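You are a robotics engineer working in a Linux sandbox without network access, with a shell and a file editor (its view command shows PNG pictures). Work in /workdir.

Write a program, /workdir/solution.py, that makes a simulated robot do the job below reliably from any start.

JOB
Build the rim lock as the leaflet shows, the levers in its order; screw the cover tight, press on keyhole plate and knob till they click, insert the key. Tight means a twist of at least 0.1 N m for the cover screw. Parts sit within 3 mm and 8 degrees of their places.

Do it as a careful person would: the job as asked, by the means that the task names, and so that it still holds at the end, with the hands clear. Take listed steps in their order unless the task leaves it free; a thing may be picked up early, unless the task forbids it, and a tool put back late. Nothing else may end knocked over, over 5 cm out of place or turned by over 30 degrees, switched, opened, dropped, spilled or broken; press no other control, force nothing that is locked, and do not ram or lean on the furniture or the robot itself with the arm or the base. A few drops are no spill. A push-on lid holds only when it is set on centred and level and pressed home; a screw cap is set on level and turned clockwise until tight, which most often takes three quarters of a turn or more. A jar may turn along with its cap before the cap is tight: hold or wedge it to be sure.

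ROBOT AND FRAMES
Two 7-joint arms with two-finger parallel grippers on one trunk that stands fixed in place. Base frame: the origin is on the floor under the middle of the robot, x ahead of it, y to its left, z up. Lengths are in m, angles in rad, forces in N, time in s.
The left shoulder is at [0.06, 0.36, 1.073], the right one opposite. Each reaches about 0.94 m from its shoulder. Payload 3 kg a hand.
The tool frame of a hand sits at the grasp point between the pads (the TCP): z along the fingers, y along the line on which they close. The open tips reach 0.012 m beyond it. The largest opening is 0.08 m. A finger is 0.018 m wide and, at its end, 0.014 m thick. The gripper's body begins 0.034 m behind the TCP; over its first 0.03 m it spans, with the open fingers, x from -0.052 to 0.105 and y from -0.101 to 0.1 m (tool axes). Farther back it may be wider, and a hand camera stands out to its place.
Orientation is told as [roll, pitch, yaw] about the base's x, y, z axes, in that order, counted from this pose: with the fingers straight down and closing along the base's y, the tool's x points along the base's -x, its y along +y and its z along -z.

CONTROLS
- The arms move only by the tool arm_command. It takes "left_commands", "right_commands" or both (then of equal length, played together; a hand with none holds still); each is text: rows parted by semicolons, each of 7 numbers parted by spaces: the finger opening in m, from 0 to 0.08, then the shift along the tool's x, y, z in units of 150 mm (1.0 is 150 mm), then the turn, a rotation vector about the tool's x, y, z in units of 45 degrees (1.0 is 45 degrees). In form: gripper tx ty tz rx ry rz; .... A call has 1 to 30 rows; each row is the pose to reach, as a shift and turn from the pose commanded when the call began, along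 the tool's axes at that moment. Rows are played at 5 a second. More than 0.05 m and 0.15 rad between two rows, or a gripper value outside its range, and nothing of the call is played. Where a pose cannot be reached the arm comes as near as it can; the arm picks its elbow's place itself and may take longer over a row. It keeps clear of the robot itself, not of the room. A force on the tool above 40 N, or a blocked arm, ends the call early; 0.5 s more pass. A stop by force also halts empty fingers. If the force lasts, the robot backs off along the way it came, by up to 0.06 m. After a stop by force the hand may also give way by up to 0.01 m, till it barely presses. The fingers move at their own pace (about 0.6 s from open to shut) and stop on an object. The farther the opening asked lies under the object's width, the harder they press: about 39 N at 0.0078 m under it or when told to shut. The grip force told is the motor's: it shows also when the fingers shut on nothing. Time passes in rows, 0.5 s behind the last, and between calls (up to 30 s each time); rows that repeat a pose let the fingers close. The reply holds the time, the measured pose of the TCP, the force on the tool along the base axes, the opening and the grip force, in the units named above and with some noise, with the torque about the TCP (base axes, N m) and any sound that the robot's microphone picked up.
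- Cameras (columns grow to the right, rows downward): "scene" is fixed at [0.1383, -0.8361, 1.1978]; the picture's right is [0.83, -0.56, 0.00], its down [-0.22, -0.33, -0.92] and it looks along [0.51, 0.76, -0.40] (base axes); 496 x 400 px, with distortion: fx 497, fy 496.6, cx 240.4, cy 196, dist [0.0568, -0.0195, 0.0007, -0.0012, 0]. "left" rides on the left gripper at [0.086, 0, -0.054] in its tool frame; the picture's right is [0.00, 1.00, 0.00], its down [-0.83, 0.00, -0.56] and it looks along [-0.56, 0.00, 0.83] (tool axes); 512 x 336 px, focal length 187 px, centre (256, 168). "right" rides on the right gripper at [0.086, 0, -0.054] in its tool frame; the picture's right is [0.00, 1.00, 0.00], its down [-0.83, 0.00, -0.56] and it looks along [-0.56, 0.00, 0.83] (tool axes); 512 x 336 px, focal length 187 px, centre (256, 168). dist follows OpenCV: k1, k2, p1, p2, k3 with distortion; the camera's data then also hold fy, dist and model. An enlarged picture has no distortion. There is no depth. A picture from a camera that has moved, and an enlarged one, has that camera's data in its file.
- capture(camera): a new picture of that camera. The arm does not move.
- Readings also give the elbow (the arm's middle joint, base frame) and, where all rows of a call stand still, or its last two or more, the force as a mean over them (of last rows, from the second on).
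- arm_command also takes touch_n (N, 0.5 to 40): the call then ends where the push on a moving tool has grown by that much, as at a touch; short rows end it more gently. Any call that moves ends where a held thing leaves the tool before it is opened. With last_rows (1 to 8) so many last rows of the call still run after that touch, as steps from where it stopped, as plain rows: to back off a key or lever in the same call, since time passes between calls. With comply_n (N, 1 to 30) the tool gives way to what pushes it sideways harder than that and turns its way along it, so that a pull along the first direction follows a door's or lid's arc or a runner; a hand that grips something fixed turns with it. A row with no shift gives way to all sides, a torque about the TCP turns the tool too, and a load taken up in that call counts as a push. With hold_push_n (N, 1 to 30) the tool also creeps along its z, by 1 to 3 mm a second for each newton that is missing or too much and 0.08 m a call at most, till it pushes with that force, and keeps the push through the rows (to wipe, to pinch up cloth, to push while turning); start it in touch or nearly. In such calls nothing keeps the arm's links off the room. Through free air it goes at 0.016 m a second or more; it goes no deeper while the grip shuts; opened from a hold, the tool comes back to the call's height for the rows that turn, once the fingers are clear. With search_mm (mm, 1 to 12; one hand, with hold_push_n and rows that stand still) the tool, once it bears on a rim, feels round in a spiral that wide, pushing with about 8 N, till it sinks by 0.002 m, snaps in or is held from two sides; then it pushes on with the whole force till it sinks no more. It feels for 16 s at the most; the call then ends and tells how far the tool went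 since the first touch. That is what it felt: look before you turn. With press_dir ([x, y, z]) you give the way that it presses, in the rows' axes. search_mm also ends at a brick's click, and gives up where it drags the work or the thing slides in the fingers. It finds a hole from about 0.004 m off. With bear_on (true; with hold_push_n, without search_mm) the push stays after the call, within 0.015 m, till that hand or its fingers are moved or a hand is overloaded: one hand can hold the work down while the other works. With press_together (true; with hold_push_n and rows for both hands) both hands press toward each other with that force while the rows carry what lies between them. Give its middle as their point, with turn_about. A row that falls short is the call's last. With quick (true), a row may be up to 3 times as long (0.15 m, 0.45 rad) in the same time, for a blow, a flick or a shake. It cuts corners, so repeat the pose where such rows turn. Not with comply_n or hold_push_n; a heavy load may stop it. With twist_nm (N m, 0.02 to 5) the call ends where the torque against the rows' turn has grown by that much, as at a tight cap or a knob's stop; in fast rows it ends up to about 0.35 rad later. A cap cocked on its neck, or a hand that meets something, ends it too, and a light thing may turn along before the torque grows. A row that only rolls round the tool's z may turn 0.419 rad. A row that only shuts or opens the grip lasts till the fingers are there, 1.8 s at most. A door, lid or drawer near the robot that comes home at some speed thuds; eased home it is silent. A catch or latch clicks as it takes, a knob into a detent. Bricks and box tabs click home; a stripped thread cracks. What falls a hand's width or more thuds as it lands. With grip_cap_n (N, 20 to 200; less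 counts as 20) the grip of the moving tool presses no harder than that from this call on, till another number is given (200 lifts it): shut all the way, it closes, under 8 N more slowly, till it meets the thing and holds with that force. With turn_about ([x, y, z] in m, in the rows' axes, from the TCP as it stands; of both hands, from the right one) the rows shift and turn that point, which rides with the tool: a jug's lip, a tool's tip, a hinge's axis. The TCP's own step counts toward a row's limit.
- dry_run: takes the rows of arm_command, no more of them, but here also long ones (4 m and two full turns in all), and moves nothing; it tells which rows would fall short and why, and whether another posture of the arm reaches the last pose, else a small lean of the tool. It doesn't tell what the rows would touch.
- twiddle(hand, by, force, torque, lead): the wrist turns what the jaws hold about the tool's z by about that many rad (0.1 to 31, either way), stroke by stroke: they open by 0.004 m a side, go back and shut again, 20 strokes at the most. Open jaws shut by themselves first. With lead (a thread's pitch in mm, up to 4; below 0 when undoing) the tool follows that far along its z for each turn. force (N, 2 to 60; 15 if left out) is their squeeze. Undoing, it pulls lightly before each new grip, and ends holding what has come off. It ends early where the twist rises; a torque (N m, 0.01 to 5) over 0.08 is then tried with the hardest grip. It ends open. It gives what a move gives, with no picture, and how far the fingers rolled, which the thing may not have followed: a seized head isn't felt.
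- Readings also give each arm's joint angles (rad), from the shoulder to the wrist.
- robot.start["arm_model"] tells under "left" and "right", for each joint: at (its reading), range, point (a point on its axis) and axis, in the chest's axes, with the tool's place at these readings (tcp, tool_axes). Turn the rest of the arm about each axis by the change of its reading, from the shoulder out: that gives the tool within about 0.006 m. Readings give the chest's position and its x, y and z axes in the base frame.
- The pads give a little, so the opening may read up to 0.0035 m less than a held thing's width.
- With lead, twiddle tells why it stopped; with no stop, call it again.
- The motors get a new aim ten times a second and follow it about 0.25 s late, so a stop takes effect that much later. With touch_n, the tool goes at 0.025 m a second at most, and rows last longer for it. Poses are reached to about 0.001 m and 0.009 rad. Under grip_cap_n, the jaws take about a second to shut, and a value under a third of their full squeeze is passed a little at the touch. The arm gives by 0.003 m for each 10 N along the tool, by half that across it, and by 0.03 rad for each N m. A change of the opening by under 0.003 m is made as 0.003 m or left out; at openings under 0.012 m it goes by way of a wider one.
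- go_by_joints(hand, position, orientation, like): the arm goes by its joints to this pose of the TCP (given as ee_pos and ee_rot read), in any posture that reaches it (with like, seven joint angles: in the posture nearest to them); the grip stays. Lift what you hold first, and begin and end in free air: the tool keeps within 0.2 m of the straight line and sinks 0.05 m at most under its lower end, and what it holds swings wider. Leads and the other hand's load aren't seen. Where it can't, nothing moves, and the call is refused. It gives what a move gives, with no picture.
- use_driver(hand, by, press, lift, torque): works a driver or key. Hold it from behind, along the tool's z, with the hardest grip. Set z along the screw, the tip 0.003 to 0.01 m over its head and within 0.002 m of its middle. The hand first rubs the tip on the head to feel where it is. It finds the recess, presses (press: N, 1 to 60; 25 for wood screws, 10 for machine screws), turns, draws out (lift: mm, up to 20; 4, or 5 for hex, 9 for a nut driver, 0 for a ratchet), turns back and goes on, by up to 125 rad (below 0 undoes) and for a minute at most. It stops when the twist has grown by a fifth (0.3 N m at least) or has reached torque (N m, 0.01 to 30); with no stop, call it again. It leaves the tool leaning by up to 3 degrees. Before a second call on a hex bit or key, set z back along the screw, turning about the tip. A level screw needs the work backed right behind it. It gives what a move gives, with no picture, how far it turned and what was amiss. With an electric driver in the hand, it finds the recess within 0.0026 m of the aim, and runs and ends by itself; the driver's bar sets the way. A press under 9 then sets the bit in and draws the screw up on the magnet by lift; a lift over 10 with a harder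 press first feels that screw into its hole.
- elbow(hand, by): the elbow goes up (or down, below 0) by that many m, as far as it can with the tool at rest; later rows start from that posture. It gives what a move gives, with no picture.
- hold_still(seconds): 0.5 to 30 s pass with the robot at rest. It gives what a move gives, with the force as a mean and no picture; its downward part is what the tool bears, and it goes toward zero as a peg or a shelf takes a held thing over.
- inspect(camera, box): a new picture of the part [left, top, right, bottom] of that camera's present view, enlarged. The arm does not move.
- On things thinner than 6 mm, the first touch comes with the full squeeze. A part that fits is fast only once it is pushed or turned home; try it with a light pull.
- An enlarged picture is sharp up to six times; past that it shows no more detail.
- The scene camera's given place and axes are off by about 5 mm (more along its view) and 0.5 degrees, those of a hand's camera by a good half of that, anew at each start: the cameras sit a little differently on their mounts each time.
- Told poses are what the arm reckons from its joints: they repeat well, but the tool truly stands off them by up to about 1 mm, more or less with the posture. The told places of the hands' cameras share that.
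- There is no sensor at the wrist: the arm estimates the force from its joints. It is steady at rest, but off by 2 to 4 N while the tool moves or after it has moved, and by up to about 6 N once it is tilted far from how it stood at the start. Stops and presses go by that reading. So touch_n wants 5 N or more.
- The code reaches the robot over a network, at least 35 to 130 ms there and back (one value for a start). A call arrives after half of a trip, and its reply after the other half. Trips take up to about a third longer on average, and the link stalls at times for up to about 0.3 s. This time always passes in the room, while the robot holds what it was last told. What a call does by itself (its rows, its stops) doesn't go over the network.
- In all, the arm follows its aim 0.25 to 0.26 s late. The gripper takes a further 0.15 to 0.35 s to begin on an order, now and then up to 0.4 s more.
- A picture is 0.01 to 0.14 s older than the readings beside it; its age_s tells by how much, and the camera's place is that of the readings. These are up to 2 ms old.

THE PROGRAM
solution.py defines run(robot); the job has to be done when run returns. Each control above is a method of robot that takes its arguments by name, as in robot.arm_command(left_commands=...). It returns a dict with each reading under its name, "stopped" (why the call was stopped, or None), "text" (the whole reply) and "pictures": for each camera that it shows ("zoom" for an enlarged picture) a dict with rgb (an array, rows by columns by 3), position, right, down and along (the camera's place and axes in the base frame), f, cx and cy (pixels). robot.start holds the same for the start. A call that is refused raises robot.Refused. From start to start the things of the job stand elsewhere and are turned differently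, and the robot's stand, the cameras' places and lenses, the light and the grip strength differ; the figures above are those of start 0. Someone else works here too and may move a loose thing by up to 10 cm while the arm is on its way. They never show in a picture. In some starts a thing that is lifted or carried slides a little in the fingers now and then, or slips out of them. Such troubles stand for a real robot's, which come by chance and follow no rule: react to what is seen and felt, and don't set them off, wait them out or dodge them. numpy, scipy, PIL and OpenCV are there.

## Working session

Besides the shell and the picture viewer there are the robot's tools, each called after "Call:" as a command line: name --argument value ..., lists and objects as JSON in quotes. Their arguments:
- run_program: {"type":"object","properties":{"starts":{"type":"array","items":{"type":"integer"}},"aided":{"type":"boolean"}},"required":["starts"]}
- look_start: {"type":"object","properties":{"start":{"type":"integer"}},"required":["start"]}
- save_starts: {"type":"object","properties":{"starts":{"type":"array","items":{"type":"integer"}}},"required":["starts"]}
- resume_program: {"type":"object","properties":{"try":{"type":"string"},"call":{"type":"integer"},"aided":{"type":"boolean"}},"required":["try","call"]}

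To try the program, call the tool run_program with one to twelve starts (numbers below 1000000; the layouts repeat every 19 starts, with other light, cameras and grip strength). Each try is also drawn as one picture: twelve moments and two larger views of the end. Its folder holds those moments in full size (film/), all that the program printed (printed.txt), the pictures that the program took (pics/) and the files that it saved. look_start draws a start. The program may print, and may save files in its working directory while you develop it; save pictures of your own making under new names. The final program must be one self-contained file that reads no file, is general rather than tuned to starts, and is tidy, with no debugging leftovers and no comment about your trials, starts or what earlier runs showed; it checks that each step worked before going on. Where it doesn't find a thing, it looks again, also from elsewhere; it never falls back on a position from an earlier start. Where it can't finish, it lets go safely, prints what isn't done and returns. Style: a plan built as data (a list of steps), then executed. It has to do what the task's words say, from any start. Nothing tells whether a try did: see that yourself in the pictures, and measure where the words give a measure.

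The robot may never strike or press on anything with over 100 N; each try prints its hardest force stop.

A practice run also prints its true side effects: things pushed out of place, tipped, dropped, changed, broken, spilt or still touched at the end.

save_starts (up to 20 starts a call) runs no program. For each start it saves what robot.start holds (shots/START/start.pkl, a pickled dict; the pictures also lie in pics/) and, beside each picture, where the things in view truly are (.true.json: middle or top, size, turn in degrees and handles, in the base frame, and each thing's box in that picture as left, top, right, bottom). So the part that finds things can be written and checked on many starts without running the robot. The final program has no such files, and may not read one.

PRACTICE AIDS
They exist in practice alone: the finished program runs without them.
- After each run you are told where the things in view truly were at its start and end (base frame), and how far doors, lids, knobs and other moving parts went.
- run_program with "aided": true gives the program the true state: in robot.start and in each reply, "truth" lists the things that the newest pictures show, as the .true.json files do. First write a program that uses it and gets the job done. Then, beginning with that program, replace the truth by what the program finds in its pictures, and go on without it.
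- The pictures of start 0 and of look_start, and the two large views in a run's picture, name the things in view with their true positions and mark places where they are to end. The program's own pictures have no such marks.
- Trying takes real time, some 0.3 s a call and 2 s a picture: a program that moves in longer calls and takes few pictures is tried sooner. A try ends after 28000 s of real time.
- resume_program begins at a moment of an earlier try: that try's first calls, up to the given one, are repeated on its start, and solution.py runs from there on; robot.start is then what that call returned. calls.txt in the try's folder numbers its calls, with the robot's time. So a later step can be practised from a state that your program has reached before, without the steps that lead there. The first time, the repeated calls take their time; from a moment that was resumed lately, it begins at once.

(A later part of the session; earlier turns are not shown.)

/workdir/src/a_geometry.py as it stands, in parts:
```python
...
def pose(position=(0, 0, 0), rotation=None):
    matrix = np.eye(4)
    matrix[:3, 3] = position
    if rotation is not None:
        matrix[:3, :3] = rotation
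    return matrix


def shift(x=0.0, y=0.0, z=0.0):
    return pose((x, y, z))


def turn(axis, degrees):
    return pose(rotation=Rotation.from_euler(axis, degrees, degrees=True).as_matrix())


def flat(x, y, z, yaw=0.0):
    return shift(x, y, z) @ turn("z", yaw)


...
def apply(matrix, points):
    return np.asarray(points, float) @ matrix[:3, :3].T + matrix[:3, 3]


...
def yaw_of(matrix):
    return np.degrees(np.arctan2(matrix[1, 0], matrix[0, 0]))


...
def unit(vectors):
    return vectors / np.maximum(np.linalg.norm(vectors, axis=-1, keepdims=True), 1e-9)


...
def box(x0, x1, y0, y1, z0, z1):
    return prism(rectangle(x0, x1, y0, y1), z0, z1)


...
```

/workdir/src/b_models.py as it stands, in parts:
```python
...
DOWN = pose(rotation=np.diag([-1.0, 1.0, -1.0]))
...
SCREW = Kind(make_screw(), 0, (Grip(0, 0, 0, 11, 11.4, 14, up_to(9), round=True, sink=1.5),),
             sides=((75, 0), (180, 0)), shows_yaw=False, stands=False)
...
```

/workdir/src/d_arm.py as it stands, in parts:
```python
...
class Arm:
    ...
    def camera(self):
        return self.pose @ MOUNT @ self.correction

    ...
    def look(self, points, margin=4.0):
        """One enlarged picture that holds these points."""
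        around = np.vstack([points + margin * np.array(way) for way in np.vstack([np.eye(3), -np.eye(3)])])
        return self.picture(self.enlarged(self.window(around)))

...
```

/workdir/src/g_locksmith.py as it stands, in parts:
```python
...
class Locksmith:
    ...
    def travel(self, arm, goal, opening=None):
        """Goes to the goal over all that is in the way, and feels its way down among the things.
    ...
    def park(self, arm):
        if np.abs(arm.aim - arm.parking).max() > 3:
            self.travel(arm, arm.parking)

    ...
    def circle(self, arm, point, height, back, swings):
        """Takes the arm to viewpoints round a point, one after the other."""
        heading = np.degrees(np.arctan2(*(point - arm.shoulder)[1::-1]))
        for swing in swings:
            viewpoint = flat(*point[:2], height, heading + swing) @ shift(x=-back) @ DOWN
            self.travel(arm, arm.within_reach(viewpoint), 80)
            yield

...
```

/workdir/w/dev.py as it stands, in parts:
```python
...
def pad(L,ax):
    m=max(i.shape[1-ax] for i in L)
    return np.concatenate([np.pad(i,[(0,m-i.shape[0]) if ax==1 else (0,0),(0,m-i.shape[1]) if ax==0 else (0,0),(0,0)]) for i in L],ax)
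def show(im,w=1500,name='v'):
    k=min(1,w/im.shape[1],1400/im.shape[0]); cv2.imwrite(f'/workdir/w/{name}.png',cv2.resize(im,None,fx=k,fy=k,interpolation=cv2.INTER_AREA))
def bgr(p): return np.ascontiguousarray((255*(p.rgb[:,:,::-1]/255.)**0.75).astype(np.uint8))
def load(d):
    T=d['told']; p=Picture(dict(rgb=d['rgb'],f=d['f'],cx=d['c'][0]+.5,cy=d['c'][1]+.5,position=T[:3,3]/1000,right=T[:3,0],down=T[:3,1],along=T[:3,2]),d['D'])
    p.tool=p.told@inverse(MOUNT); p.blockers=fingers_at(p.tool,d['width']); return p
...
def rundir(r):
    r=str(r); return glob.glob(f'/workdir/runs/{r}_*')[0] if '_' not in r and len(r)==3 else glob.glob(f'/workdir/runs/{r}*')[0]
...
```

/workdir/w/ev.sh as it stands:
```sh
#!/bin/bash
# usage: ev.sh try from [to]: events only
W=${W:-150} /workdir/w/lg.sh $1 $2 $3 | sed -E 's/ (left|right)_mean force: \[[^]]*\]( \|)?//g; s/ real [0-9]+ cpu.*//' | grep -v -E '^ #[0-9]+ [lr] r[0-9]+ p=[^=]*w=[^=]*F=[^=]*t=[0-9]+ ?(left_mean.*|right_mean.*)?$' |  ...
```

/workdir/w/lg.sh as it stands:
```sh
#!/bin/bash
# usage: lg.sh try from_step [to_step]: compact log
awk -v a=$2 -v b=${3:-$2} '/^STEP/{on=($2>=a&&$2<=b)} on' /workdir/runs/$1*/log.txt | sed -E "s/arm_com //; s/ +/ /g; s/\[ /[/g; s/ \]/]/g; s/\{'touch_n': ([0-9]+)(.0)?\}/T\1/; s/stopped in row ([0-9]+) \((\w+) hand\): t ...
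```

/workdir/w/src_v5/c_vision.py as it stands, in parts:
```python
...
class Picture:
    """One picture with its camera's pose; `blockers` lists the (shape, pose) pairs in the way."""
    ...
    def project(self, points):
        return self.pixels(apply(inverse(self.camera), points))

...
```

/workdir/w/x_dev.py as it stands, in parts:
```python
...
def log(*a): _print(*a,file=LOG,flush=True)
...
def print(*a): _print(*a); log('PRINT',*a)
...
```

```bash
cd /workdir; W=200 w/ev.sh 034_start20 17 18 | head -70
```

```text
STEP 17 tighten the first screw
 #157 r r6 T12 p=[698.9 -111.2 794.8] w=18.6 F=[-0.6 -0.1 0.7] t=229 
 #158 r r11 T5 p=[699. -111.2 782.1] w=18.6 F=[-1. -1.3 0.1] t=232 TOUCH@11
COVER 0.6251779090473519
ROLL 167.0
ROLL 167.0
 #184 hold_st r r1 {'seconds': 2} p=[700.3 -109.8 781.9] w=9.9 F=[1.1 -0.9 1.] t=270 stopped (right hand): the force on the tool passed its limit at 40 N (the readings are from after the stop); the co
SLIP 9.9 25.1 [(np.float64(-0.1), 2), (np.float64(-0.1), 4), (np.float64(-0.1), 6), (np.float64(-0.1), 10), (np.float64(-0.1), 12), (np.float64(-0.2), 14), (np.float64(-0.2), 15), (np.float64(-1.1), 1
 fit31 measure_screw screw p=[700.1 -113.01 763.58] yaw -97.0 tilt 0.5 share 0.74 n 127 d0=[0.17 0.16 1.25] [0.39 -0.36 -0.]
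GAP 4.753859433554794
 #195 r r5 T12 p=[701. -112.3 806.5] w=18.9 F=[0.3 -1.3 1.1] t=288
 #196 r r11 T5 p=[700.8 -112.2 789.1] w=18.9 F=[0.1 -1.6 2.] t=291
 fit34 measure_screw screw p=[699.98 -112.9 763.52] yaw -96.9 tilt 0.3 share 0.72 n 126 d0=[0.09 0.09 1.1] [-0.1 -0.09 -0.]
PRINT tighten the first screw: the first screw is not tight yet
 #205 r r4 T12 p=[700.9 -112.2 806.9] w=18.9 F=[0. -1.6 -0.3] t=306
 #206 r r11 T5 p=[701.1 -112.3 789.7] w=18.9 F=[0. -2. 0.1] t=309
 fit37 measure_screw screw p=[700.07 -112.98 763.43] yaw -97.0 tilt 0.3 share 0.77 n 134 d0=[0.12 0.19 1.16] [0.33 -0.22 -0.]
PRINT tighten the first screw: the first screw is not tight yet
 #215 r r4 T12 p=[701. -111.9 806.6] w=18.9 F=[-0.1 -3. 1.4] t=324
 #216 r r11 T5 p=[701.2 -112. 789.5] w=18.9 F=[0.9 -3. 1.3] t=327
 fit40 measure_screw screw p=[700.06 -112.88 763.58] yaw -97.0 tilt 0.5 share 0.74 n 130 d0=[0.18 0.13 1.22] [0.24 -0.4 -0.]
PRINT tighten the first screw: the first screw is not tight yet
 #225 r r4 T12 p=[700.3 -112.1 806.7] w=18.9 F=[1. -0.8 1.6] t=342
 #226 r r11 T5 p=[700. -112.2 789.6] w=18.9 F=[-0.4 -2. -0.3] t=345
 fit43 measure_screw screw p=[699.98 -113.22 763.55] yaw -97.0 tilt 0.3 share 0.74 n 129 d0=[0.18 0.16 1.18] [0.36 -0.18 -0.]
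PRINT tighten the first screw: the first screw is not tight yet
 #235 r r4 T12 p=[700.3 -112.6 806.4] w=18.9 F=[1.5 -1.9 2.4] t=361
 #236 r r11 T5 p=[700.1 -112.6 789.2] w=18.9 F=[-0.8 -1.8 -0.1] t=364
 fit46 measure_screw screw p=[699.99 -113.26 763.49] yaw -97.0 tilt 0.4 share 0.70 n 123 d0=[0.18 0.17 1.14] [0.31 -0.32 -0.]
PRINT tighten the first screw: the first screw is not tight yet
 #245 r r4 T12 p=[700.5 -112.6 806.5] w=18.9 F=[1.1 -2.5 0.9] t=379
 #246 r r11 T5 p=[700.3 -112.8 789.3] w=18.9 F=[1.6 -1.6 0.6] t=382
 fit49 measure_screw screw p=[700.02 -113. 763.69] yaw -97.0 tilt 0.4 share 0.76 n 133 d0=[0.11 0.15 1.19] [0.3 -0.24 -0.]
PRINT tighten the first screw: the first screw is not tight yet
 #255 r r4 T12 p=[700.5 -112.5 806.8] w=18.9 F=[0.3 -1.5 -0.8] t=397
 #256 r r11 T5 p=[700.2 -112.4 789.7] w=18.9 F=[-1.2 -3.2 0.] t=400
 fit52 measure_screw screw p=[699.89 -112.99 763.68] yaw -97.0 tilt 0.2 share 0.77 n 134 d0=[0.12 0.07 1.16] [0.12 -0.14 -0.]
PRINT tighten the first screw: the first screw is not tight yet
 #265 r r4 T12 p=[700.3 -112.8 806.6] w=18.9 F=[-1.2 -1.5 0.4] t=415
 #266 r r11 T5 p=[700.1 -112.6 789.6] w=18.9 F=[0.3 -2.3 0.3] t=418
 fit55 measure_screw screw p=[699.96 -113.13 763.74] yaw -97.0 tilt 0.4 share 0.72 n 127 d0=[0.19 0.14 1.19] [0.27 -0.3 -0.]
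PRINT tighten the first screw: the first screw is not tight yet
PRINT FAILED 17
STEP 18 fit the second screw
 #275 r r11 T12 p=[613.2 -236.1 813.] w=29.8 F=[-0.4 -2. 1.6] t=433
 fit56 check screw p=[612.57 -236.09 749.07] yaw -87.9 tilt 0.0 share 0.76 n 41 d0=[-0.23 -0.35 -0.05] [-0.01 -0.02 -0.]
 #278 r r10 T7 p=[612.5 -235.9 781.] w=22.9 F=[-0.8 -1.4 0.5] t=437
PRINT fit the second screw: the fingers met something on their way to the second screw
 fit57 spot rack p=[795.98 -265.46 739.9] yaw -87.7 tilt 0.2 share 0.76 n 629 d0=[-0.28 0.46 -1.8] [0.03 0.21 -0.04]
 fit58 spot rack p=[795.97 -265.48 739.91] yaw -87.7 tilt 0.2 share 0.76 n 628 d0=[-1.61 0.36 -1.65] [0.07 0.21 0.23]
 fit59 spot rack p=[795.98 -265.45 739.89] yaw -87.7 tilt 0.2 share 0.76 n 628 d0=[0.62 0.38 -1.69] [0.06 0.22 0.17]
 fit60 spot rack p=[796.12 -271.24 740.] yaw -88.1 tilt 0.4 share 0.50 n 433 d0=[0.51 0.33 -1.58] [0.08 -0.36 -0.19]
 fit61 spot rack p=[552.55 -275.27 739.3] yaw 92.4 tilt 0.5 share 0.50 n 390 d0=[-0.39 -0.55 -0.77] [-0.17 -0.41 0.13]
 fit62 spot rack p=[821.29 -266.64 742.38] yaw -87.7 tilt 1.2 share 0.35 n 300 d0=[0.03 1.53 0.74] [1.18 0.12 -0.13]
 fit69 spot rack p=[796. -265.45 739.87] yaw -87.7 tilt 0.2 share 0.76 n 629 d0=[0.36 -0.02 -0.53] [-0.01 0.18 -0.]
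 fit70 spot rack p=[796. -265.45 739.87] yaw -87.7 tilt 0.2 share 0.76 n 628 d0=[0.14 -0.02 -0.53] [-0.02 0.19 0.07]
 fit71 spot rack p=[796. -265.46 739.87] yaw -87.7 tilt 0.2 share 0.76 n 628 d0=[-0.02 -0.03 -0.53] [-0.02 0.21 0.12]
 fit72 spot rack p=[796. -265.46 739.87] yaw -87.7 tilt 0.2 share 0.76 n 628 d0=[-0.19 -0.04 -0.52] [-0.02 0.22 0.17]
 fit73 spot rack p=[552.6 -275.29 739.13] yaw 92.4 tilt 0.5 share 0.50 n 391 d0=[-0.52 -0.13 0.4] [-0.27 -0.4 0.23]
 fit74 spot rack p=[821.27 -266.2 739.41] yaw -88.1 tilt 0.9 share 0.36 n 288 d0=[0.52 0.4 2.15] [0.37 -0.79 -0.1]
 fit75 spot rack p=[821.43 -266.06 741.18] yaw -88.1 tilt 1.3 share 0.38 n 306 d0=[0.63 0.61 3.9] [0.92 -0.79 -0.17]
 fit77 spot rack p=[492.19 -277.28 739.51] yaw 92.4 tilt 1.0 share 0.34 n 239 d0=[0.02 0.24 -2.02] [-0.93 -0.29 0.11]
 fit78 spot rack p=[531.02 -274.68 738.78] yaw 91.8 tilt 0.6 share 0.34 n 256 d0=[0.96 0.89 0.07] [0.37 0.45 -0.31]
 fit85 spot screw p=[703.11 -109.4 776.43] yaw -35.5 tilt 74.2 share 0.34 n 56 d0=[-0.2 0.52 1.77] [-0.81 0.43 0.1]
 fit89 spot screw p=[704.56 -102.1 768.08] yaw -23.6 tilt 75.3 share 0.48 n 10 d0=[-0.07 0.17 -0.21] [0.28 -0.07 -0.]
 fit93 spot screw p=[613.35 -236.07 747.39] yaw -0.6 tilt 0.8 share 0.68 n 52 d0=[0.09 0.29 -0.11] [0.42 0.63 0.05]
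 fit95 spot screw p=[613.08 -236.35 747.49] yaw 0.2 tilt 1.4 share 0.75 n 36 d0=[-0.57 0.04 -0.01] [-0.3 1.37 0.01]
 fit96 spot screw p=[626.03 -236.46 755.65] yaw -92.5 tilt 74.3 share 0.63 n 34 d0=[-0.63 -1.44 -1.65] [-0.71 0.74 0.]
 fit97 spot screw p=[612.7 -236.3 767.97] yaw 0.6 tilt 179.5 share 0.57 n 32 d0=[0.21 -0.04 3.53] [-0.38 0.36 -0.1]
 fit99 spot screw p=[613.75 -237.84 768.16] yaw -0.2 tilt 179.5 share 0.48 n 27 d0=[-1.55 1.35 0.34] [-0.42 0.33 -0.01]
```

```bash
cd /workdir; cat > w/x_look.py <<'E'
def save(arm,pts,tag,margin=4):
    p=arm.look(pts,margin)
    pickle.dump(dict(rgb=p.rgb,f=p.focal,c=p.centre,camera=p.camera),open('sd_%s.pkl'%tag,'wb'))
def after(w):
    arm=w.right; w.park(w.left); P=w.bench.pose('screwdriver'); log('SD',P[:3,3],yaw_of(P))
    k=0
    for x in (-55,0,85):
        c=apply(P,(x,0,14))
        for yaw,pitch,z in ((0,0,835),(0,25,850),(60,0,850),(-60,0,850)):
            goal=flat(*c[:2],z,yaw)@turn('y',pitch)@shift(x=(10 if pitch==0 else 0))@DOWN
            try: w.travel(arm,goal,80)
            except Setback as e: log(e); continue
            half=45 if x<50 else 22
            save(arm,apply(P,box(x-half,x+half,-18,18,0,33) if x<50 else box(85,112,-6,6,3,20)),'%02d'%k); k+=1
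    S=w.bench.pose('first screw')
    for yaw,pitch,z in ((0,34,850),(0,0,825)):
        goal=flat(*S[:2,3],z,yaw)@shift(x=60 if pitch else 0)@turn('y',pitch)@DOWN
        try: w.travel(arm,goal,80)
        except Setback as e: log(e); continue
        save(arm,apply(S,SCREW.shape.corners),'%02d'%k); k+=1
E
python3 dev.py 1 w/x_look.py; cat src/a_geometry.py | sed -n 1,263p
```

```text
2283 lines
from collections import Counter
from dataclasses import dataclass, field, replace
from functools import lru_cache
from itertools import chain, islice, permutations, product

import cv2
import numpy as np
from scipy.spatial import ConvexHull
from scipy.spatial.transform import Rotation

# ----------------------------------------------------------------------------
# Poses (4 x 4 matrices; lengths in mm, angles in degrees unless named otherwise)
# ----------------------------------------------------------------------------


def pose(position=(0, 0, 0), rotation=None):
    matrix = np.eye(4)
    matrix[:3, 3] = position
    if rotation is not None:
        matrix[:3, :3] = rotation
    return matrix


def shift(x=0.0, y=0.0, z=0.0):
    return pose((x, y, z))


def turn(axis, degrees):
    return pose(rotation=Rotation.from_euler(axis, degrees, degrees=True).as_matrix())


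def flat(x, y, z, yaw=0.0):
    return shift(x, y, z) @ turn("z", yaw)


def lifted(matrix, height):
    return shift(z=height) @ matrix


def inverse(matrix):
    return np.linalg.inv(matrix)


def apply(matrix, points):
    return np.asarray(points, float) @ matrix[:3, :3].T + matrix[:3, 3]


def from_vector(vector):
    """The pose of a shift (mm) and a rotation vector (rad)."""
    return pose(vector[:3], Rotation.from_rotvec(vector[3:]).as_matrix())


def to_vector(matrix):
    return np.r_[matrix[:3, 3], Rotation.from_matrix(matrix[:3, :3]).as_rotvec()]


def yaw_of(matrix):
    return np.degrees(np.arctan2(matrix[1, 0], matrix[0, 0]))


def tilt_of(matrix):
    return np.degrees(np.arccos(np.clip(matrix[2, 2], -1, 1)))


def is_toppled(matrix):
    return tilt_of(matrix) > 50


def apart(first, second):
    """The level distance between the origins of two poses."""
    return np.linalg.norm((first - second)[:2, 3])


def wrap(degrees, period=360.0):
    return (degrees + period / 2) % period - period / 2


def upright(tool):
    """The tool's pose with its lean taken out, so that it points straight down."""
    axis = np.cross(tool[:3, 2], (0, 0, -1))
    angle = np.arccos(np.clip(-tool[2, 2], -1, 1))
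    return pose(tool[:3, 3], Rotation.from_rotvec(angle * unit(axis)).as_matrix() @ tool[:3, :3])


def unit(vectors):
    return vectors / np.maximum(np.linalg.norm(vectors, axis=-1, keepdims=True), 1e-9)


# ----------------------------------------------------------------------------
# Shapes: unions of convex solids, with lines drawn on their faces
# ----------------------------------------------------------------------------


def at_height(outline, z):
    return np.c_[np.asarray(outline, float), np.full(len(outline), float(z))]


def rectangle(x0, x1, y0, y1):
    return np.array([(x0, y0), (x1, y0), (x1, y1), (x0, y1)], float)


def arc(x, y, radius, start=0.0, end=360.0, count=24):
    angles = np.radians(np.linspace(start, end, count, endpoint=abs(end - start) < 360))
    return np.c_[x + radius * np.cos(angles), y + radius * np.sin(angles)]


def prism(outline, z0, z1):
    return np.vstack([at_height(outline, z0), at_height(outline, z1)])


def box(x0, x1, y0, y1, z0, z1):
    return prism(rectangle(x0, x1, y0, y1), z0, z1)


def lathe(x, y, profile, count=24):
    """An upright round solid from (radius, height) pairs."""
    return np.vstack([at_height(arc(x, y, radius, count=count), z) for radius, z in profile])


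def rounded(x0, x1, y0, y1, radius, count=6):
    return np.vstack([arc(x1 - radius, y1 - radius, radius, 0, 90, count),
                      arc(x0 + radius, y1 - radius, radius, 90, 180, count),
                      arc(x0 + radius, y0 + radius, radius, 180, 270, count),
                      arc(x1 - radius, y0 + radius, radius, 270, 360, count)])


def soft_box(x0, x1, y0, y1, z0, z1, radius):
    """A box with all edges rounded."""
    rings = []
    for angle in np.radians([0, 30, 60, 90]):
        inset, rise = radius * (1 - np.cos(angle)), radius * np.sin(angle)
        outline = rounded(x0 + inset, x1 - inset, y0 + inset, y1 - inset, radius - inset, 4)
        rings.append(prism(outline, z0 + radius - rise, z1 - radius + rise))
    return np.vstack(rings)


def loop(points, facing=(0.0, 0.0, 1.0)):
    """A closed line on a face: its points, and the way the face looks at each."""
    points = np.vstack([points, points[0]])
    return points, np.tile(facing, (len(points), 1))


def opening(outline, z0, z1):
    """The two rims of a hole through a plate."""
    return [loop(at_height(outline, z1)), loop(at_height(outline, z0), (0.0, 0.0, -1.0))]


class Shape:
    """Convex solids that show edges, lines on their faces, and solids that only hide."""

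    CREASE = np.cos(np.radians(50))

    def __init__(self, solids=(), lines=(), blanks=(), spacing=1.0):
        self.makings, self.volumes = (solids, lines, blanks), [*solids, *blanks]
        self.planes, self.bounds = [], []
        edges, offset = [], 0
        for index, corners in enumerate(self.volumes):
            hull = ConvexHull(corners)
            self.planes.append(np.unique(hull.equations.round(5), axis=0))
            middle = (corners.min(0) + corners.max(0)) / 2
            self.bounds.append((middle, np.linalg.norm(corners - middle, axis=1).max()))
            if index < len(solids):
                edges += self._hull_edges(hull, offset)
                offset += len(corners)
        for points, facing in lines:
            edges += [(offset + i, offset + i + 1, facing[i], facing[i], True)
                      for i in range(len(points) - 1)]
            offset += len(points)
        corners = np.vstack([*solids, *(points for points, _ in lines), *blanks])
        self.middle = (corners.min(0) + corners.max(0)) / 2
        self.radius = np.linalg.norm(corners - self.middle, axis=1).max()
        self.corners = corners[ConvexHull(corners).vertices]
        self._sample(corners, edges, spacing)

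    @classmethod
    def joined(cls, placed, spacing=1.0):
        """One shape from several (shape, pose) pairs."""
        solids, lines, blanks = [], [], []
        for shape, place in placed:
            solids += [apply(place, solid) for solid in shape.makings[0]]
            lines += [(apply(place, points), facing @ place[:3, :3].T) for points, facing in shape.makings[1]]
            blanks += [apply(place, blank) for blank in shape.makings[2]]
        return cls(solids, lines, blanks, spacing)

    def _hull_edges(self, hull, offset):
        edges = []
        for face, (triangle, neighbours) in enumerate(zip(hull.simplices, hull.neighbors)):
            for k, other in enumerate(neighbours):
                left, right = hull.equations[face, :3], hull.equations[other, :3]
                if face < other and left @ right < 0.9995:
                    edges.append((offset + triangle[k - 1], offset + triangle[k - 2],
                                  left, right, left @ right < self.CREASE))
        return edges

    def _sample(self, corners, edges, spacing):
        rows = []
        for a, b, left, right, crease in edges:
            length = np.linalg.norm(corners[a] - corners[b])
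            count = int(np.clip(round(length / spacing), 1, 12 + length / (4 * spacing)))
            rows += [(a, b, (i + 0.5) / count, crease, *left, *right) for i in range(count)]
        rows = np.array(rows, float).reshape(-1, 10)
        first, second = (corners[rows[:, i].astype(int)] for i in (0, 1))
        points = first + rows[:, 2:3] * (second - first)
        real = ~self.contains(points, -0.08)
        for face, other in ((rows[:, 4:7], rows[:, 7:10]), (rows[:, 7:10], rows[:, 4:7])):
            beyond = points + 0.2 * unit(other - (other * face).sum(1, keepdims=True) * face)
            goes_on = self.contains(beyond - 0.03 * face) & ~self.contains(beyond + 0.03 * face)
            real &= ~(goes_on & ((other * face).sum(1) < self.CREASE))
        rows = rows[real]
        self.points, self.tangents = points[real], unit(second - first)[real]
        self.crease, self.left, self.right = rows[:, 3] > 0, rows[:, 4:7], rows[:, 7:10]

    def bottom(self, place):
        """The height of the lowest corner."""
        return apply(place, self.corners)[:, 2].min()

    def contains(self, points, margin=0.0):
        inside = np.zeros(len(points), bool)
        for planes, (middle, radius) in zip(self.planes, self.bounds):
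            near = np.flatnonzero(((points - middle) ** 2).sum(1) < (radius + 2 * abs(margin)) ** 2)
            if len(near):
                inside[near] |= (points[near] @ planes[:, :3].T + planes[:, 3]).max(1) < margin
        return inside

    def hides(self, points, eye, margin=-0.08):
        """Which of the points lie behind this shape, seen from the eye (all in its frame)."""
        hidden = np.zeros(len(points), bool)
        rays = eye - points
        lengths = np.maximum((rays ** 2).sum(1), 1e-9)

        def passes(middle, radius):
            nearest = np.clip(((middle - points) * rays).sum(1) / lengths, 0, 1)
            miss = points + nearest[:, None] * rays - middle
            return (miss ** 2).sum(1) < (radius + abs(margin)) ** 2

        if not passes(self.middle, self.radius).any():
            return hidden
        for planes, bound in zip(self.planes, self.bounds):
            near = np.flatnonzero(passes(*bound) & ~hidden)
            if not len(near):
                continue
            height = points[near] @ planes[:, :3].T + planes[:, 3] - margin
            rate = rays[near] @ planes[:, :3].T
            rate[np.abs(rate) < 1e-9] = 1e-9
            crossing = -height / rate
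            enter = np.where(rate < 0, crossing, 0).max(1, initial=0)
            leave = np.where(rate > 0, crossing, 1).min(1, initial=1)
            hidden[near] = enter < leave
        return hidden

    def seen_from(self, eye):
        """Indices of the edge points that show from the eye (in this shape's frame)."""
        sight = eye - self.points
        left, right = (sight * self.left).sum(1) > 0, (sight * self.right).sum(1) > 0
        shown = np.flatnonzero((left != right) | (self.crease & left))
        return shown[~self.hides(self.points[shown], eye)]

    def skin(self, spacing):
        """Points on the edges and just under the faces."""
        low, high = self.corners.min(0), self.corners.max(0)
        axes = [np.linspace(a, b, int((b - a) / spacing) + 2) for a, b in zip(low, high)]
        points = np.stack(np.meshgrid(*axes), -1).reshape(-1, 3)
        return np.vstack([self.points, points[self.contains(points, 0.01) & ~self.contains(points, -0.9 * spacing)]])
```

Call:
run_program --starts '[20,22]'

```text
start 20: the program ran to its end; ended at 99 s after 72 calls; force stops 0; side effects: none; picture: runs/035_start20/film.png
truly, at the start (base frame, m): rim lock case middle [0.776, -0.053, 0.758], turned -98.0 degrees; dead bolt middle [0.883, 0.146, 0.75], turned -90.0 degrees; red lever middle [0.692, 0.163, 0.757], turned -84.0 degrees; yellow lever middle [0.74, 0.272, 0.757], turned -84.0 degrees; green lever middle [0.635, 0.157, 0.757], turned -84.0 degrees; blue lever middle [0.682, 0.267, 0.757], turned -84.0 degrees; white lever middle [0.75, 0.169, 0.757], turned -84.0 degrees; bevelled latch middle [0.838, 0.286, 0.749], turned -107.0 degrees; brass follower middle [0.694, 0.355, 0.75], turned -78.0 degrees;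 copper link middle [0.796, -0.265, 0.758], turned -88.0 degrees; snib slide middle [0.841, -0.293, 0.758], turned -88.0 degrees; black lock cover middle [0.838, -0.444, 0.746], turned -75.0 degrees; square spindle middle [0.672, -0.234, 0.773], turned -88.0 degrees; brass rose middle [0.628, 0.261, 0.752], turned -84.0 degrees; long door key middle [0.677, -0.306, 0.786], turned -88.0 degrees; cover screw middle [0.612, -0.236, 0.756], turned -88.0 degrees
truly, at the end (base frame, m): rim lock case middle [0.776, -0.053, 0.758], turned -98.0 degrees; dead bolt middle [0.883, 0.146, 0.75], turned -90.0 degrees; red lever middle [0.692, 0.163, 0.757], turned -84.0 degrees; yellow lever middle [0.74, 0.272, 0.757], turned -84.0 degrees; green lever middle [0.635, 0.157, 0.757], turned -84.0 degrees; blue lever middle [0.682, 0.267, 0.757], turned -84.0 degrees; white lever middle [0.75, 0.169, 0.757], turned -84.0 degrees; bevelled latch middle [0.838, 0.286, 0.749], turned -107.0 degrees; brass follower middle [0.694, 0.355, 0.75], turned -78.0 degrees; copper link middle [0.796, -0.265, 0.758], turned -88.0 degrees; snib slide middle [0.841, -0.293, 0.758], turned -88.0 degrees; black lock cover middle [0.838, -0.444, 0.746], turned -75.0 degrees; square spindle middle [0.672, -0.234, 0.773], turned -88.0 degrees; brass rose middle [0.628, 0.261, 0.752], turned -84.0 degrees; long door key middle [0.677, -0.306, 0.786], turned -88.0 degrees; cover screw middle [0.612, -0.236, 0.756], turned -88.0 degrees
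end 23:55 147 s

start 22: the program ran to its end; ended at 87 s after 61 calls; force stops 0; side effects: none; picture: runs/035_start22/film.png
truly, at the start (base frame, m): rim lock case middle [0.796, -0.085, 0.758], turned -98.0 degrees; dead bolt middle [0.892, 0.138, 0.75], turned -83.0 degrees; red lever middle [0.691, 0.138, 0.757], turned -94.0 degrees; yellow lever middle [0.757, 0.237, 0.757], turned -94.0 degrees; green lever middle [0.634, 0.142, 0.757], turned -94.0 degrees; blue lever middle [0.699, 0.241, 0.757], turned -94.0 degrees; white lever middle [0.749, 0.133, 0.757], turned -94.0 degrees; bevelled latch middle [0.823, 0.235, 0.749], turned -86.0 degrees; brass follower middle [0.742, 0.399, 0.75], turned -116.0 degrees; latch spring middle [0.868, -0.252, 0.759], turned -91.0 degrees; copper link middle [0.824, -0.277, 0.758], turned -91.0 degrees; snib slide middle [0.867, -0.308, 0.758], turned -91.0 degrees; black lock cover middle [0.825, -0.431, 0.746], turned -93.0 degrees; square spindle middle [0.703, -0.238, 0.773], turned -91.0 degrees; brass rose middle [0.645, 0.245, 0.752], turned -94.0 degrees; long door key middle [0.703, -0.31, 0.786], turned -91.0 degrees
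truly, at the end (base frame, m): rim lock case middle [0.796, -0.085, 0.758], turned -98.0 degrees; dead bolt middle [0.892, 0.138, 0.75], turned -83.0 degrees; red lever middle [0.691, 0.138, 0.757], turned -94.0 degrees; yellow lever middle [0.757, 0.237, 0.757], turned -94.0 degrees; green lever middle [0.634, 0.142, 0.757], turned -94.0 degrees; blue lever middle [0.699, 0.241, 0.757], turned -94.0 degrees; white lever middle [0.749, 0.133, 0.757], turned -94.0 degrees; bevelled latch middle [0.823, 0.235, 0.749], turned -86.0 degrees; brass follower middle [0.742, 0.399, 0.75], turned -116.0 degrees; latch spring middle [0.868, -0.252, 0.759], turned -91.0 degrees; copper link middle [0.824, -0.277, 0.758], turned -91.0 degrees; snib slide middle [0.867, -0.308, 0.758], turned -91.0 degrees; black lock cover middle [0.825, -0.431, 0.746], turned -93.0 degrees; square spindle middle [0.703, -0.238, 0.773], turned -91.0 degrees; brass rose middle [0.645, 0.245, 0.752], turned -94.0 degrees; long door key middle [0.703, -0.31, 0.786], turned -91.0 degrees
end 23:55 131 s
```

```bash
cd /workdir/w; cat > t_sdv.py <<'E'
from dev import *
def sd(r,k):
    q=pickle.load(open(rundir(r)+'/sd_%02d.pkl'%k,'rb')); T=q['camera']
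    return Picture(dict(rgb=q['rgb'],f=q['f'],cx=q['c'][0]+.5,cy=q['c'][1]+.5,position=T[:3,3]/1000,right=T[:3,0],down=T[:3,1],along=T[:3,2]))
if __name__=='__main__':
    r=sys.argv[1]; n=len(glob.glob(rundir(r)+'/sd_*.pkl'))
    I=[bgr(sd(r,k)) for k in range(n)]; print([i.shape for i in I])
    show(pad([pad(I[i:i+3],1) for i in range(0,n,3)],0),1560)
E
python3 t_sdv.py 035_start22; grep -E '^SD|stopped on' ../runs/035_start2*/log.txt; cat ../src/c_vision.py
```

```text
[(336, 512, 3), (336, 512, 3), (336, 512, 3), (336, 512, 3), (336, 512, 3), (336, 512, 3), (336, 512, 3), (336, 512, 3), (336, 512, 3), (336, 512, 3), (336, 512, 3), (336, 512, 3), (336, 512, 3), (336, 512, 3)]
../runs/035_start20/log.txt:SD [614.11 -96.08 740.  ] 89.93123590472162
../runs/035_start22/log.txt:SD [614.72 -55.43 739.96] 81.78588936731926
from a_geometry import *

# ----------------------------------------------------------------------------
# Finding a shape's pose from the edges in pictures
# ----------------------------------------------------------------------------


class Picture:
    """One picture with its camera's pose; `blockers` lists the (shape, pose) pairs in the way."""

    DIRECTIONS = 12
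    FAINT = 0.04

    def __init__(self, data, correction=np.eye(4)):
        self.rgb, self.focal = data["rgb"], float(data["f"])
        self.centre = np.array([data["cx"], data["cy"]], np.float32) - 0.5
        axes = Rotation.from_matrix(np.c_[data["right"], data["down"], data["along"]])
        self.told = pose(1000 * np.asarray(data["position"]), axes.as_matrix())
        self.camera = self.told @ correction
        self.blockers = []
        image = cv2.GaussianBlur(np.sqrt(self.rgb.astype(np.float32) + 6), (0, 0), 0.9)
        self.gx = cv2.Sobel(image, cv2.CV_32F, 1, 0, scale=1 / 8)
        self.gy = cv2.Sobel(image, cv2.CV_32F, 0, 1, scale=1 / 8)
        self._distances = None

    def pixels(self, local):
        return self.centre + local[..., :2] * (self.focal / np.maximum(local[..., 2:], 1))

    def project(self, points):
        return self.pixels(apply(inverse(self.camera), points))

    def inside(self, pixels, border=2):
        size = np.array(self.rgb.shape[1::-1])
        return ((pixels >= border) & (pixels <= size - 1 - border)).all(-1)

    def on_plane(self, pixels, z):
        """Where the rays through these pixels meet the level plane at height z."""
        rays = np.c_[(np.atleast_2d(pixels) - self.centre) / self.focal,
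                     np.ones(len(np.atleast_2d(pixels)))] @ self.camera[:3, :3].T
        return self.camera[:3, 3] + rays * ((z - self.camera[2, 3]) / rays[:, 2:])

    def unblocked(self, points, margin=0.5):
        free = self.inside(self.project(points))
        for shape, place in self.blockers:
            back = inverse(place)
            free[free] = ~shape.hides(apply(back, points[free]),
                                      apply(back, self.camera[:3, 3]), margin)
        return free

    def edges_of(self, shape, place):
        """The shape's edge points that show here, and their normals in the picture."""
        shown = shape.seen_from(apply(inverse(place), self.camera[:3, 3]))
        shown = shown[self.unblocked(apply(place, shape.points[shown]))]
        points = shape.points[shown]
        along = (self.project(apply(place, points + 0.05 * shape.tangents[shown]))
                 - self.project(apply(place, points)))
        length = np.linalg.norm(along, axis=1)
        keep = length > 0.3 * np.max(length, initial=0)
        return points[keep], unit(along[keep]) @ np.array([[0.0, 1.0], [-1.0, 0.0]])

    def nearest_edges(self, pixels, normals, reach):
        """Offset along each normal to the best edge within reach (px), and its strength."""
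        steps = np.arange(-int(reach) - 2, int(reach) + 3)
        where = (pixels[:, None] + steps[None, :, None] * normals[:, None]).astype(np.float32)
        gx, gy = (cv2.remap(g, where[..., 0], where[..., 1], cv2.INTER_LINEAR)
                  for g in (self.gx, self.gy))
        nx, ny = normals[:, 0, None, None], normals[:, 1, None, None]
        across = np.linalg.norm(gx * nx + gy * ny, axis=2)
        along = np.linalg.norm(gx * ny - gy * nx, axis=2)[:, 1:-1]
        before, here, after = across[:, :-2], across[:, 1:-1], across[:, 2:]
        peak = (here > before) & (here >= after) & (here > self.FAINT) & (along < 0.6 * here)
        offset = steps[1:-1] + 0.5 * (before - after) / np.minimum(before - 2 * here + after, -1e-6)
        strength = np.where(peak, here / (here + 0.15), 0)
        best = (strength * np.exp(-2 * (offset / (reach + 1)) ** 2)).argmax(1)
        rows = np.arange(len(pixels))
        return offset[rows, best], strength[rows, best]

    def edge_distances(self):
        """For each direction, a map of the distance (px) to the nearest edge of that direction."""
        if self._distances is None:
            xx, yy, xy = ((a * b).sum(2) for a, b in
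                          ((self.gx, self.gx), (self.gy, self.gy), (self.gx, self.gy)))
            angle = 0.5 * np.arctan2(2 * xy, xx - yy)
            size = np.sqrt(0.5 * (xx + yy + np.hypot(xx - yy, 2 * xy)))
            floor = max(0.09, 3.5 * float(np.median(size)))
            dx, dy = ((400 * size * f(angle)).astype(np.int16) for f in (np.cos, np.sin))
            edges = cv2.Canny(dx, dy, 400 * floor, 640 * floor, L2gradient=True) > 0
            maps = []
            for k in range(self.DIRECTIONS):
                fits = edges & (np.abs(wrap(np.degrees(angle) - 180 * k / self.DIRECTIONS, 180)) < 16)
                maps.append(cv2.distanceTransform((~fits).astype(np.uint8), cv2.DIST_L2, 3))
            self._distances = np.minimum(maps, 1000)
        return self._distances


def resampled(source, target, size):
    """A picture as another lens at the same place would show it, and which pixels it covers."""
    scale = target["f"] / source["f"]
    offset = [target[key] - scale * source[key] + (scale - 1) / 2 for key in ("cx", "cy")]
    mapping = np.c_[scale * np.eye(2), offset]
    rgb = source["rgb"].astype(np.float32)
    covered = cv2.warpAffine(np.ones(rgb.shape[:2], np.uint8), mapping, size, flags=cv2.INTER_NEAREST)
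    return cv2.warpAffine(rgb, mapping, size, borderMode=cv2.BORDER_REPLICATE), covered > 0


def grid(*spans):
    """All shifts on a grid; each span is (reach, step) for one axis."""
    axes = [np.arange(-(reach // step), reach // step + 1) * step for reach, step in spans]
    shifts = np.stack(np.meshgrid(*axes, indexing="ij"), -1).reshape(-1, len(spans))
    return np.pad(shifts, ((0, 0), (0, 3 - len(spans))))


def edge_support(picture, shape, place, shifts, slack):
    """For each shift of the place: how many of the shape's edge points meet an edge, and of how many."""
    points, normals = picture.edges_of(shape, place)
    total = len(points)
    if not total:
        return np.zeros(len(shifts)), 0
    maps = picture.edge_distances()
    local = apply(inverse(picture.camera) @ place, points).astype(np.float32)
    moves = (shifts @ picture.camera[:3, :3]).astype(np.float32)
    which = np.round(np.arctan2(normals[:, 1], normals[:, 0]) / np.pi * len(maps)).astype(int) % len(maps)
    spread = max(1.0, slack * picture.focal / np.median(local[:, 2]))
    support, kept = np.zeros(len(shifts)), np.arange(len(shifts))
    for count in (24, 160):
        some = np.unique(np.linspace(0, total - 1, count).astype(int))
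        pixels = np.rint(picture.pixels(local[some] + moves[kept, None])).astype(np.int32)
        u = np.clip(pixels[..., 0], 0, maps.shape[2] - 1)
        v = np.clip(pixels[..., 1], 0, maps.shape[1] - 1)
        near = 1 / (1 + (maps[which[some], v, u] / spread) ** 2) ** 2
        mean = np.where((u == pixels[..., 0]) & (v == pixels[..., 1]), near, 0.15).mean(1)
        support[kept] = mean * (0.8 if count == 24 else 1)
        kept = kept[np.argsort(-mean)[:150 + len(shifts) // 30]]
    return support * total, total


def best_guesses(pictures, shape, places, shifts, slack, count=4):
    """Tries every shift (base axes) of every place; gives the best poses that differ."""
    scores = np.zeros((len(places), len(shifts)), np.float32)
    for row, place in enumerate(places):
        support, totals = zip(*(edge_support(picture, shape, place, shifts, slack) for picture in pictures))
        scores[row] = sum(support) / (sum(totals) + 10)
    guesses = []
    probe = shape.corners[:: 1 + len(shape.corners) // 20]
    for index in np.argsort(-scores, axis=None)[:100 * count]:
        row, column = np.unravel_index(index, scores.shape)
        guess = pose(shifts[column]) @ places[row]
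        if all(np.abs(apply(guess, probe) - apply(other, probe)).max() > 2.5 * slack
               for other in guesses):
            guesses.append(guess)
        if len(guesses) == count:
            break
    return guesses


class Fit:
    """A fitted pose; `share` is the part of the expected edges that was found."""

    def __init__(self, place, share, count):
        self.pose, self.share, self.count = place, share, count
        self.score = share * count / (count + 20)


def refine(pictures, shape, guess, doubt, reaches=(2.0, 1.2, 0.8, 0.5, 0.35, 0.3),
           prior=None, frame=np.eye(4)):
    """Pulls the shape onto the edges.

    `doubt` gives the spread (mm, degrees) round the prior pose, along and about the axes of
    `frame`, which is given in the shape's frame.
    """
    anchor = (guess if prior is None else prior) @ frame
    stiffness = 1 / np.r_[doubt[:3], np.radians(doubt[3:])] ** 2
    place, back = guess @ frame, inverse(frame)
    share, count = 0.0, 0
    for reach in reaches:
        slopes, misses, weights, limits = [], [], [], []
        for picture in pictures:
            points, normals = picture.edges_of(shape, place @ back)
            if not len(points):
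                continue
            points = apply(back, points)
            view = inverse(picture.camera) @ place
            local = apply(view, points)
            scale = picture.focal / local[:, 2]
            offset, strength = picture.nearest_edges(picture.pixels(local), normals,
                                                     max(1.0, reach * np.median(scale)))
            pull = np.c_[normals, -(normals * local[:, :2]).sum(1) / local[:, 2]] @ view[:3, :3]
            slopes.append(np.c_[pull, np.cross(points, pull)])
            misses.append(offset / scale)
            weights.append(strength / (0.2 ** 2 + (1.0 / scale) ** 2))
            limits.append(np.maximum(reach, 1.5 / scale))
        if not slopes:
            return Fit(guess, 0.0, 0)
        slope, miss, weight, limit = map(np.concatenate, (slopes, misses, weights, limits))
        weight *= min(1, 60 / max(np.count_nonzero(weight), 1))
        drift, step = to_vector(inverse(anchor) @ place), np.zeros(6)
        for _ in range(5):
            trust = weight / (1 + ((miss - slope @ step) / (0.4 * limit)) ** 2) ** 2
            step = np.linalg.solve(slope.T @ (slope * trust[:, None]) + np.diag(stiffness),
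                                   slope.T @ (trust * miss) - stiffness * drift)
        place = place @ from_vector(step)
        found = (weight > 0) & (np.abs(miss - slope @ step) < 0.7 * limit)
        share, count = found.mean(), int(found.sum())
    return Fit(place @ back, share, count)


def best_fit(pictures, shape, guesses, doubt, favour=0.0, **options):
    """The best of the fits from these guesses; another has to beat the first one's score by `favour`."""
    fits = [refine(pictures, shape, guess, doubt, **options) for guess in guesses]
    return max(fits, key=lambda fit: fit.score + favour * (fit is fits[0]))


def search(picture, kind, area, heights, rests=(np.eye(4),), count=6):
    """Fits of a kind of thing anywhere in an area (x0, x1, y0, y1), the best first."""
    shape = kind.shape
    slack = float(np.clip(shape.radius / 14, 1.5, 6))
    step = np.degrees(2 * slack / shape.radius)
    cells = np.maximum(np.round(np.diff(area)[::2] / max(170, 2.5 * shape.radius)), 1).astype(int)
    reach = np.diff(area)[::2] / cells / 2
    shifts = grid((reach[0] + slack, 1.5 * slack), (reach[1] + slack, 1.5 * slack))
    places = []
    for rest in rests:
        period = kind.period if tilt_of(rest) % 180 < 1 else 360
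        yaws = np.linspace(0, period, int(period / step) + 1, endpoint=False)
        centred = shift(*-apply(rest, shape.middle)[:2]) @ rest
        places += [flat(area[0] + (2 * i + 1) * reach[0], area[2] + (2 * j + 1) * reach[1], z, yaw) @ centred
                   for i in range(cells[0]) for j in range(cells[1]) for z in heights for yaw in yaws]
    reaches = (2 * slack, 1.5 * slack, slack, 1.2, 0.8, 0.6)
    fits = [refine([picture], shape, guess, [10, 10, 0.5, 0.2, 0.2, 10], reaches, frame=level_frame(guess))
            for guess in best_guesses([picture], shape, places, shifts, slack, count)]
    return sorted(fits, key=lambda fit: -fit.score)


def level_frame(place):
    """The base's axes, told in the frame of a thing at this pose."""
    return pose(rotation=place[:3, :3].T)
```

View /workdir/w/v.png

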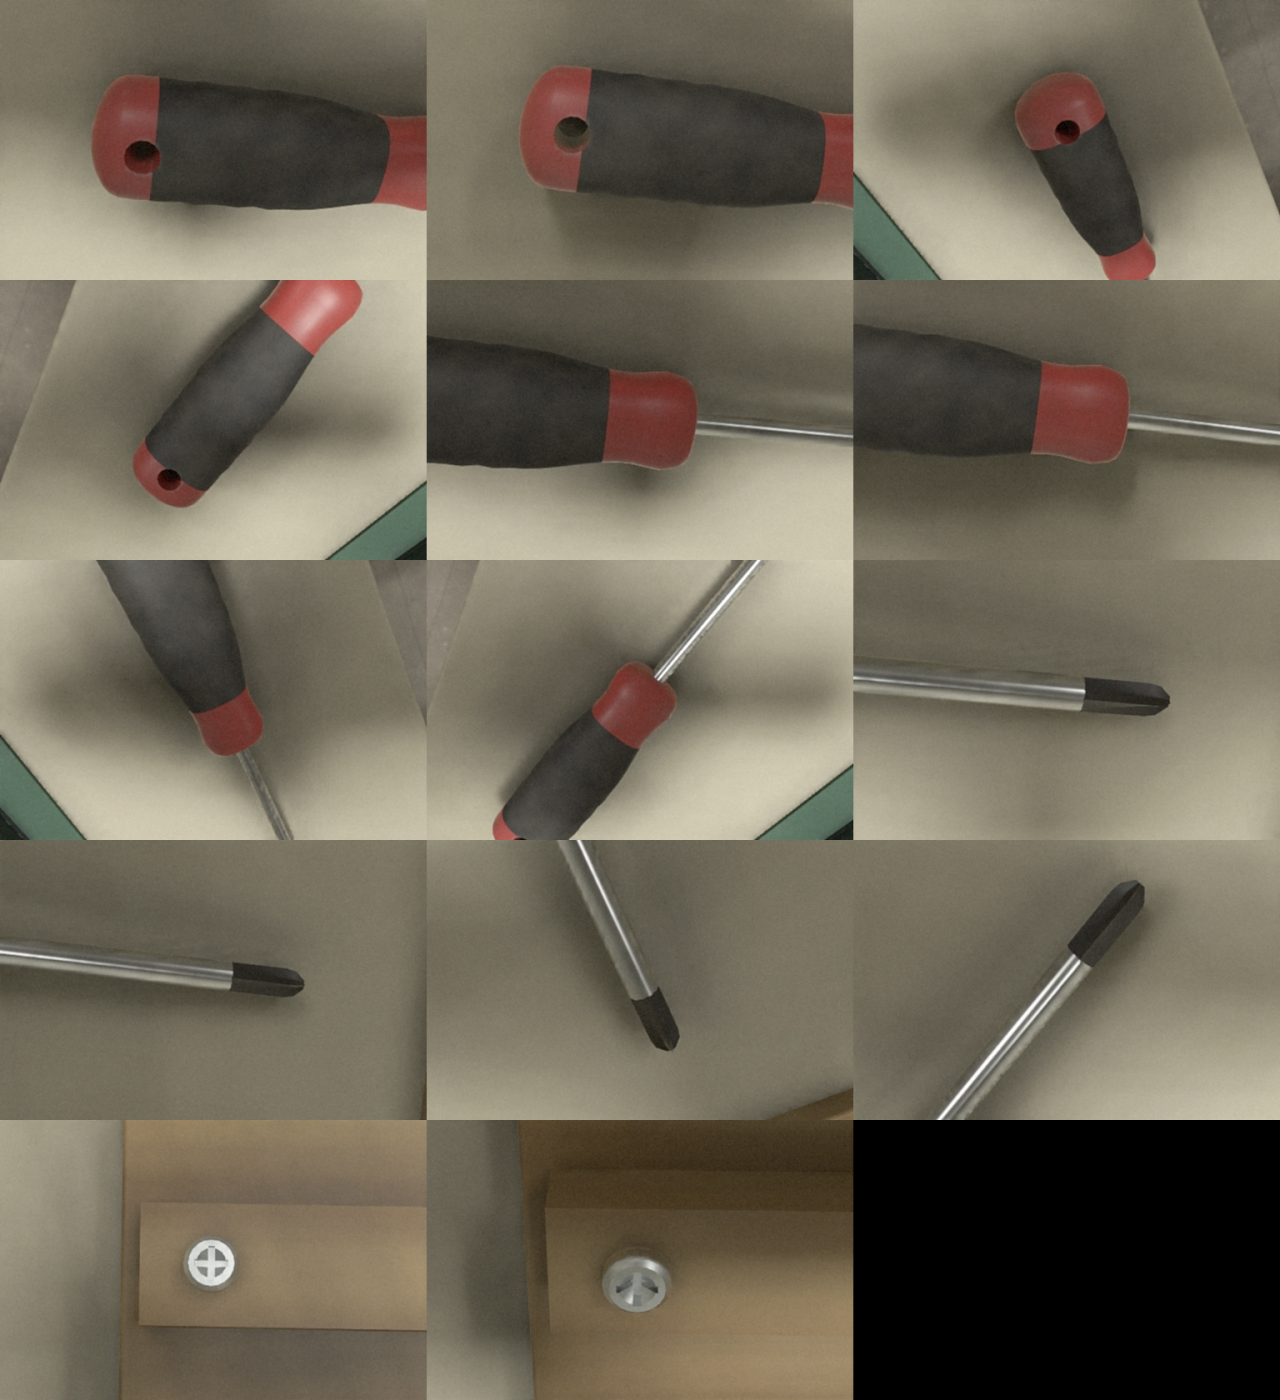

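```bash
cd /workdir/w; cat > t_sdm.py <<'E'
from t_sdv import *
from scipy.optimize import least_squares
def tri(obs):
    A=np.zeros((3,3)); b=np.zeros(3)
    for p,uv in obs:
        d=unit(np.r_[(np.array(uv)-p.centre)/p.focal,1]@p.camera[:3,:3].T); M=np.eye(3)-np.outer(d,d); A+=M; b+=M@p.camera[:3,3]
    X=np.linalg.solve(A,b); return X,[np.round(p.project(X)-uv,1) for p,uv in obs]
r='035_start22'; P=[sd(r,k) for k in range(14)]; s=1536/1280
def at(k,x,y): return P[k],((x-(k%3)*426.67)*s,(y-(k//3)*280)*s)
if __name__=='__main__':
    tip=tri([at(8,1169,700),at(9,304,984),at(10,672,1049),at(11,1141,883)]); print(tip)
    jn=tri([at(4,698,428),at(5,1129,421),at(7,661,674)]); print(jn)
    blk=tri([at(8,1084,695),at(9,232,977),at(10,646,995),at(11,1081,955)]); print(blk)
    butt=tri([at(0,92,137),at(1,520,126),at(3,151,499)]); print(butt)
    print(np.linalg.norm(tip[0]-butt[0]),np.linalg.norm(jn[0]-butt[0]),np.linalg.norm(blk[0]-butt[0]))
E
python3 t_sdm.py
```

```text
(array([632.26,  62.15, 745.5 ]), [array([1.2, 0.7]), array([-0.8, -1.7]), array([-1. ,  0.4]), array([0.1, 0.1])])
(array([618.6 , -37.82, 752.73]), [array([-0.5, -1.5]), array([ 1.8, -1.6]), array([1.3, 2.1])])
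(array([629.8 ,  46.8 , 748.01]), [array([1. , 0.8]), array([ 0.1, -2.3]), array([-0.6, -0.4]), array([1.2, 1.4])])
(array([ 601.37, -139.25,  766.88]), [array([-1.8,  6.5]), array([-1.4, -3.1]), array([-0.3, -3.1])])
204.87609297408017 103.85148672477057 189.15505766655295
```

```bash
cd /workdir/w; cat > t_sdr.py <<'E'
from t_sdm import *
tip=np.array([632.26,62.15,745.5]); jn=np.array([618.6,-37.82,752.73]); ax=unit(tip-jn)
out=[]
for k in (0,1,4,5,8,9):
    p=P[k]; x0,x1=((-215,-105) if k<4 else (-160,-50) if k<8 else (-60,50))
    c=tip+ax*(x0+x1)/2; v=p.camera[:3,3]-c; side=unit(np.cross(ax,v)); 
    if side[0]<0: side=-side
    K=7; X,Y=np.meshgrid(np.arange(x0,x1,1/K),np.arange(-22,22,1/K))
    uv=p.project((tip+X[...,None]*ax+Y[...,None]*side).reshape(-1,3)).reshape(*X.shape,2).astype(np.float32)
    im=cv2.remap(bgr(p),uv[...,0],uv[...,1],cv2.INTER_LINEAR)
    for x in range(x0,x1,5):
        for y in range(-20,21,5): cv2.circle(im,((x-x0)*K,(y+22)*K),1,(255,255,0) if x%10 or y%10 else (0,255,255),-1)
        if x%10==0: cv2.putText(im,str(x),((x-x0)*K-14,10),0,.35,(255,255,255),1)
    cv2.putText(im,'elev %.0f'%np.degrees(np.arctan2(v[2],v[0])),(4,300),0,.5,(255,255,255),1)
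    out.append(im)
show(pad([pad(out[i:i+2],1) for i in range(0,6,2)],0),1560)
E
python3 t_sdr.py
```

```text
(no output)
```

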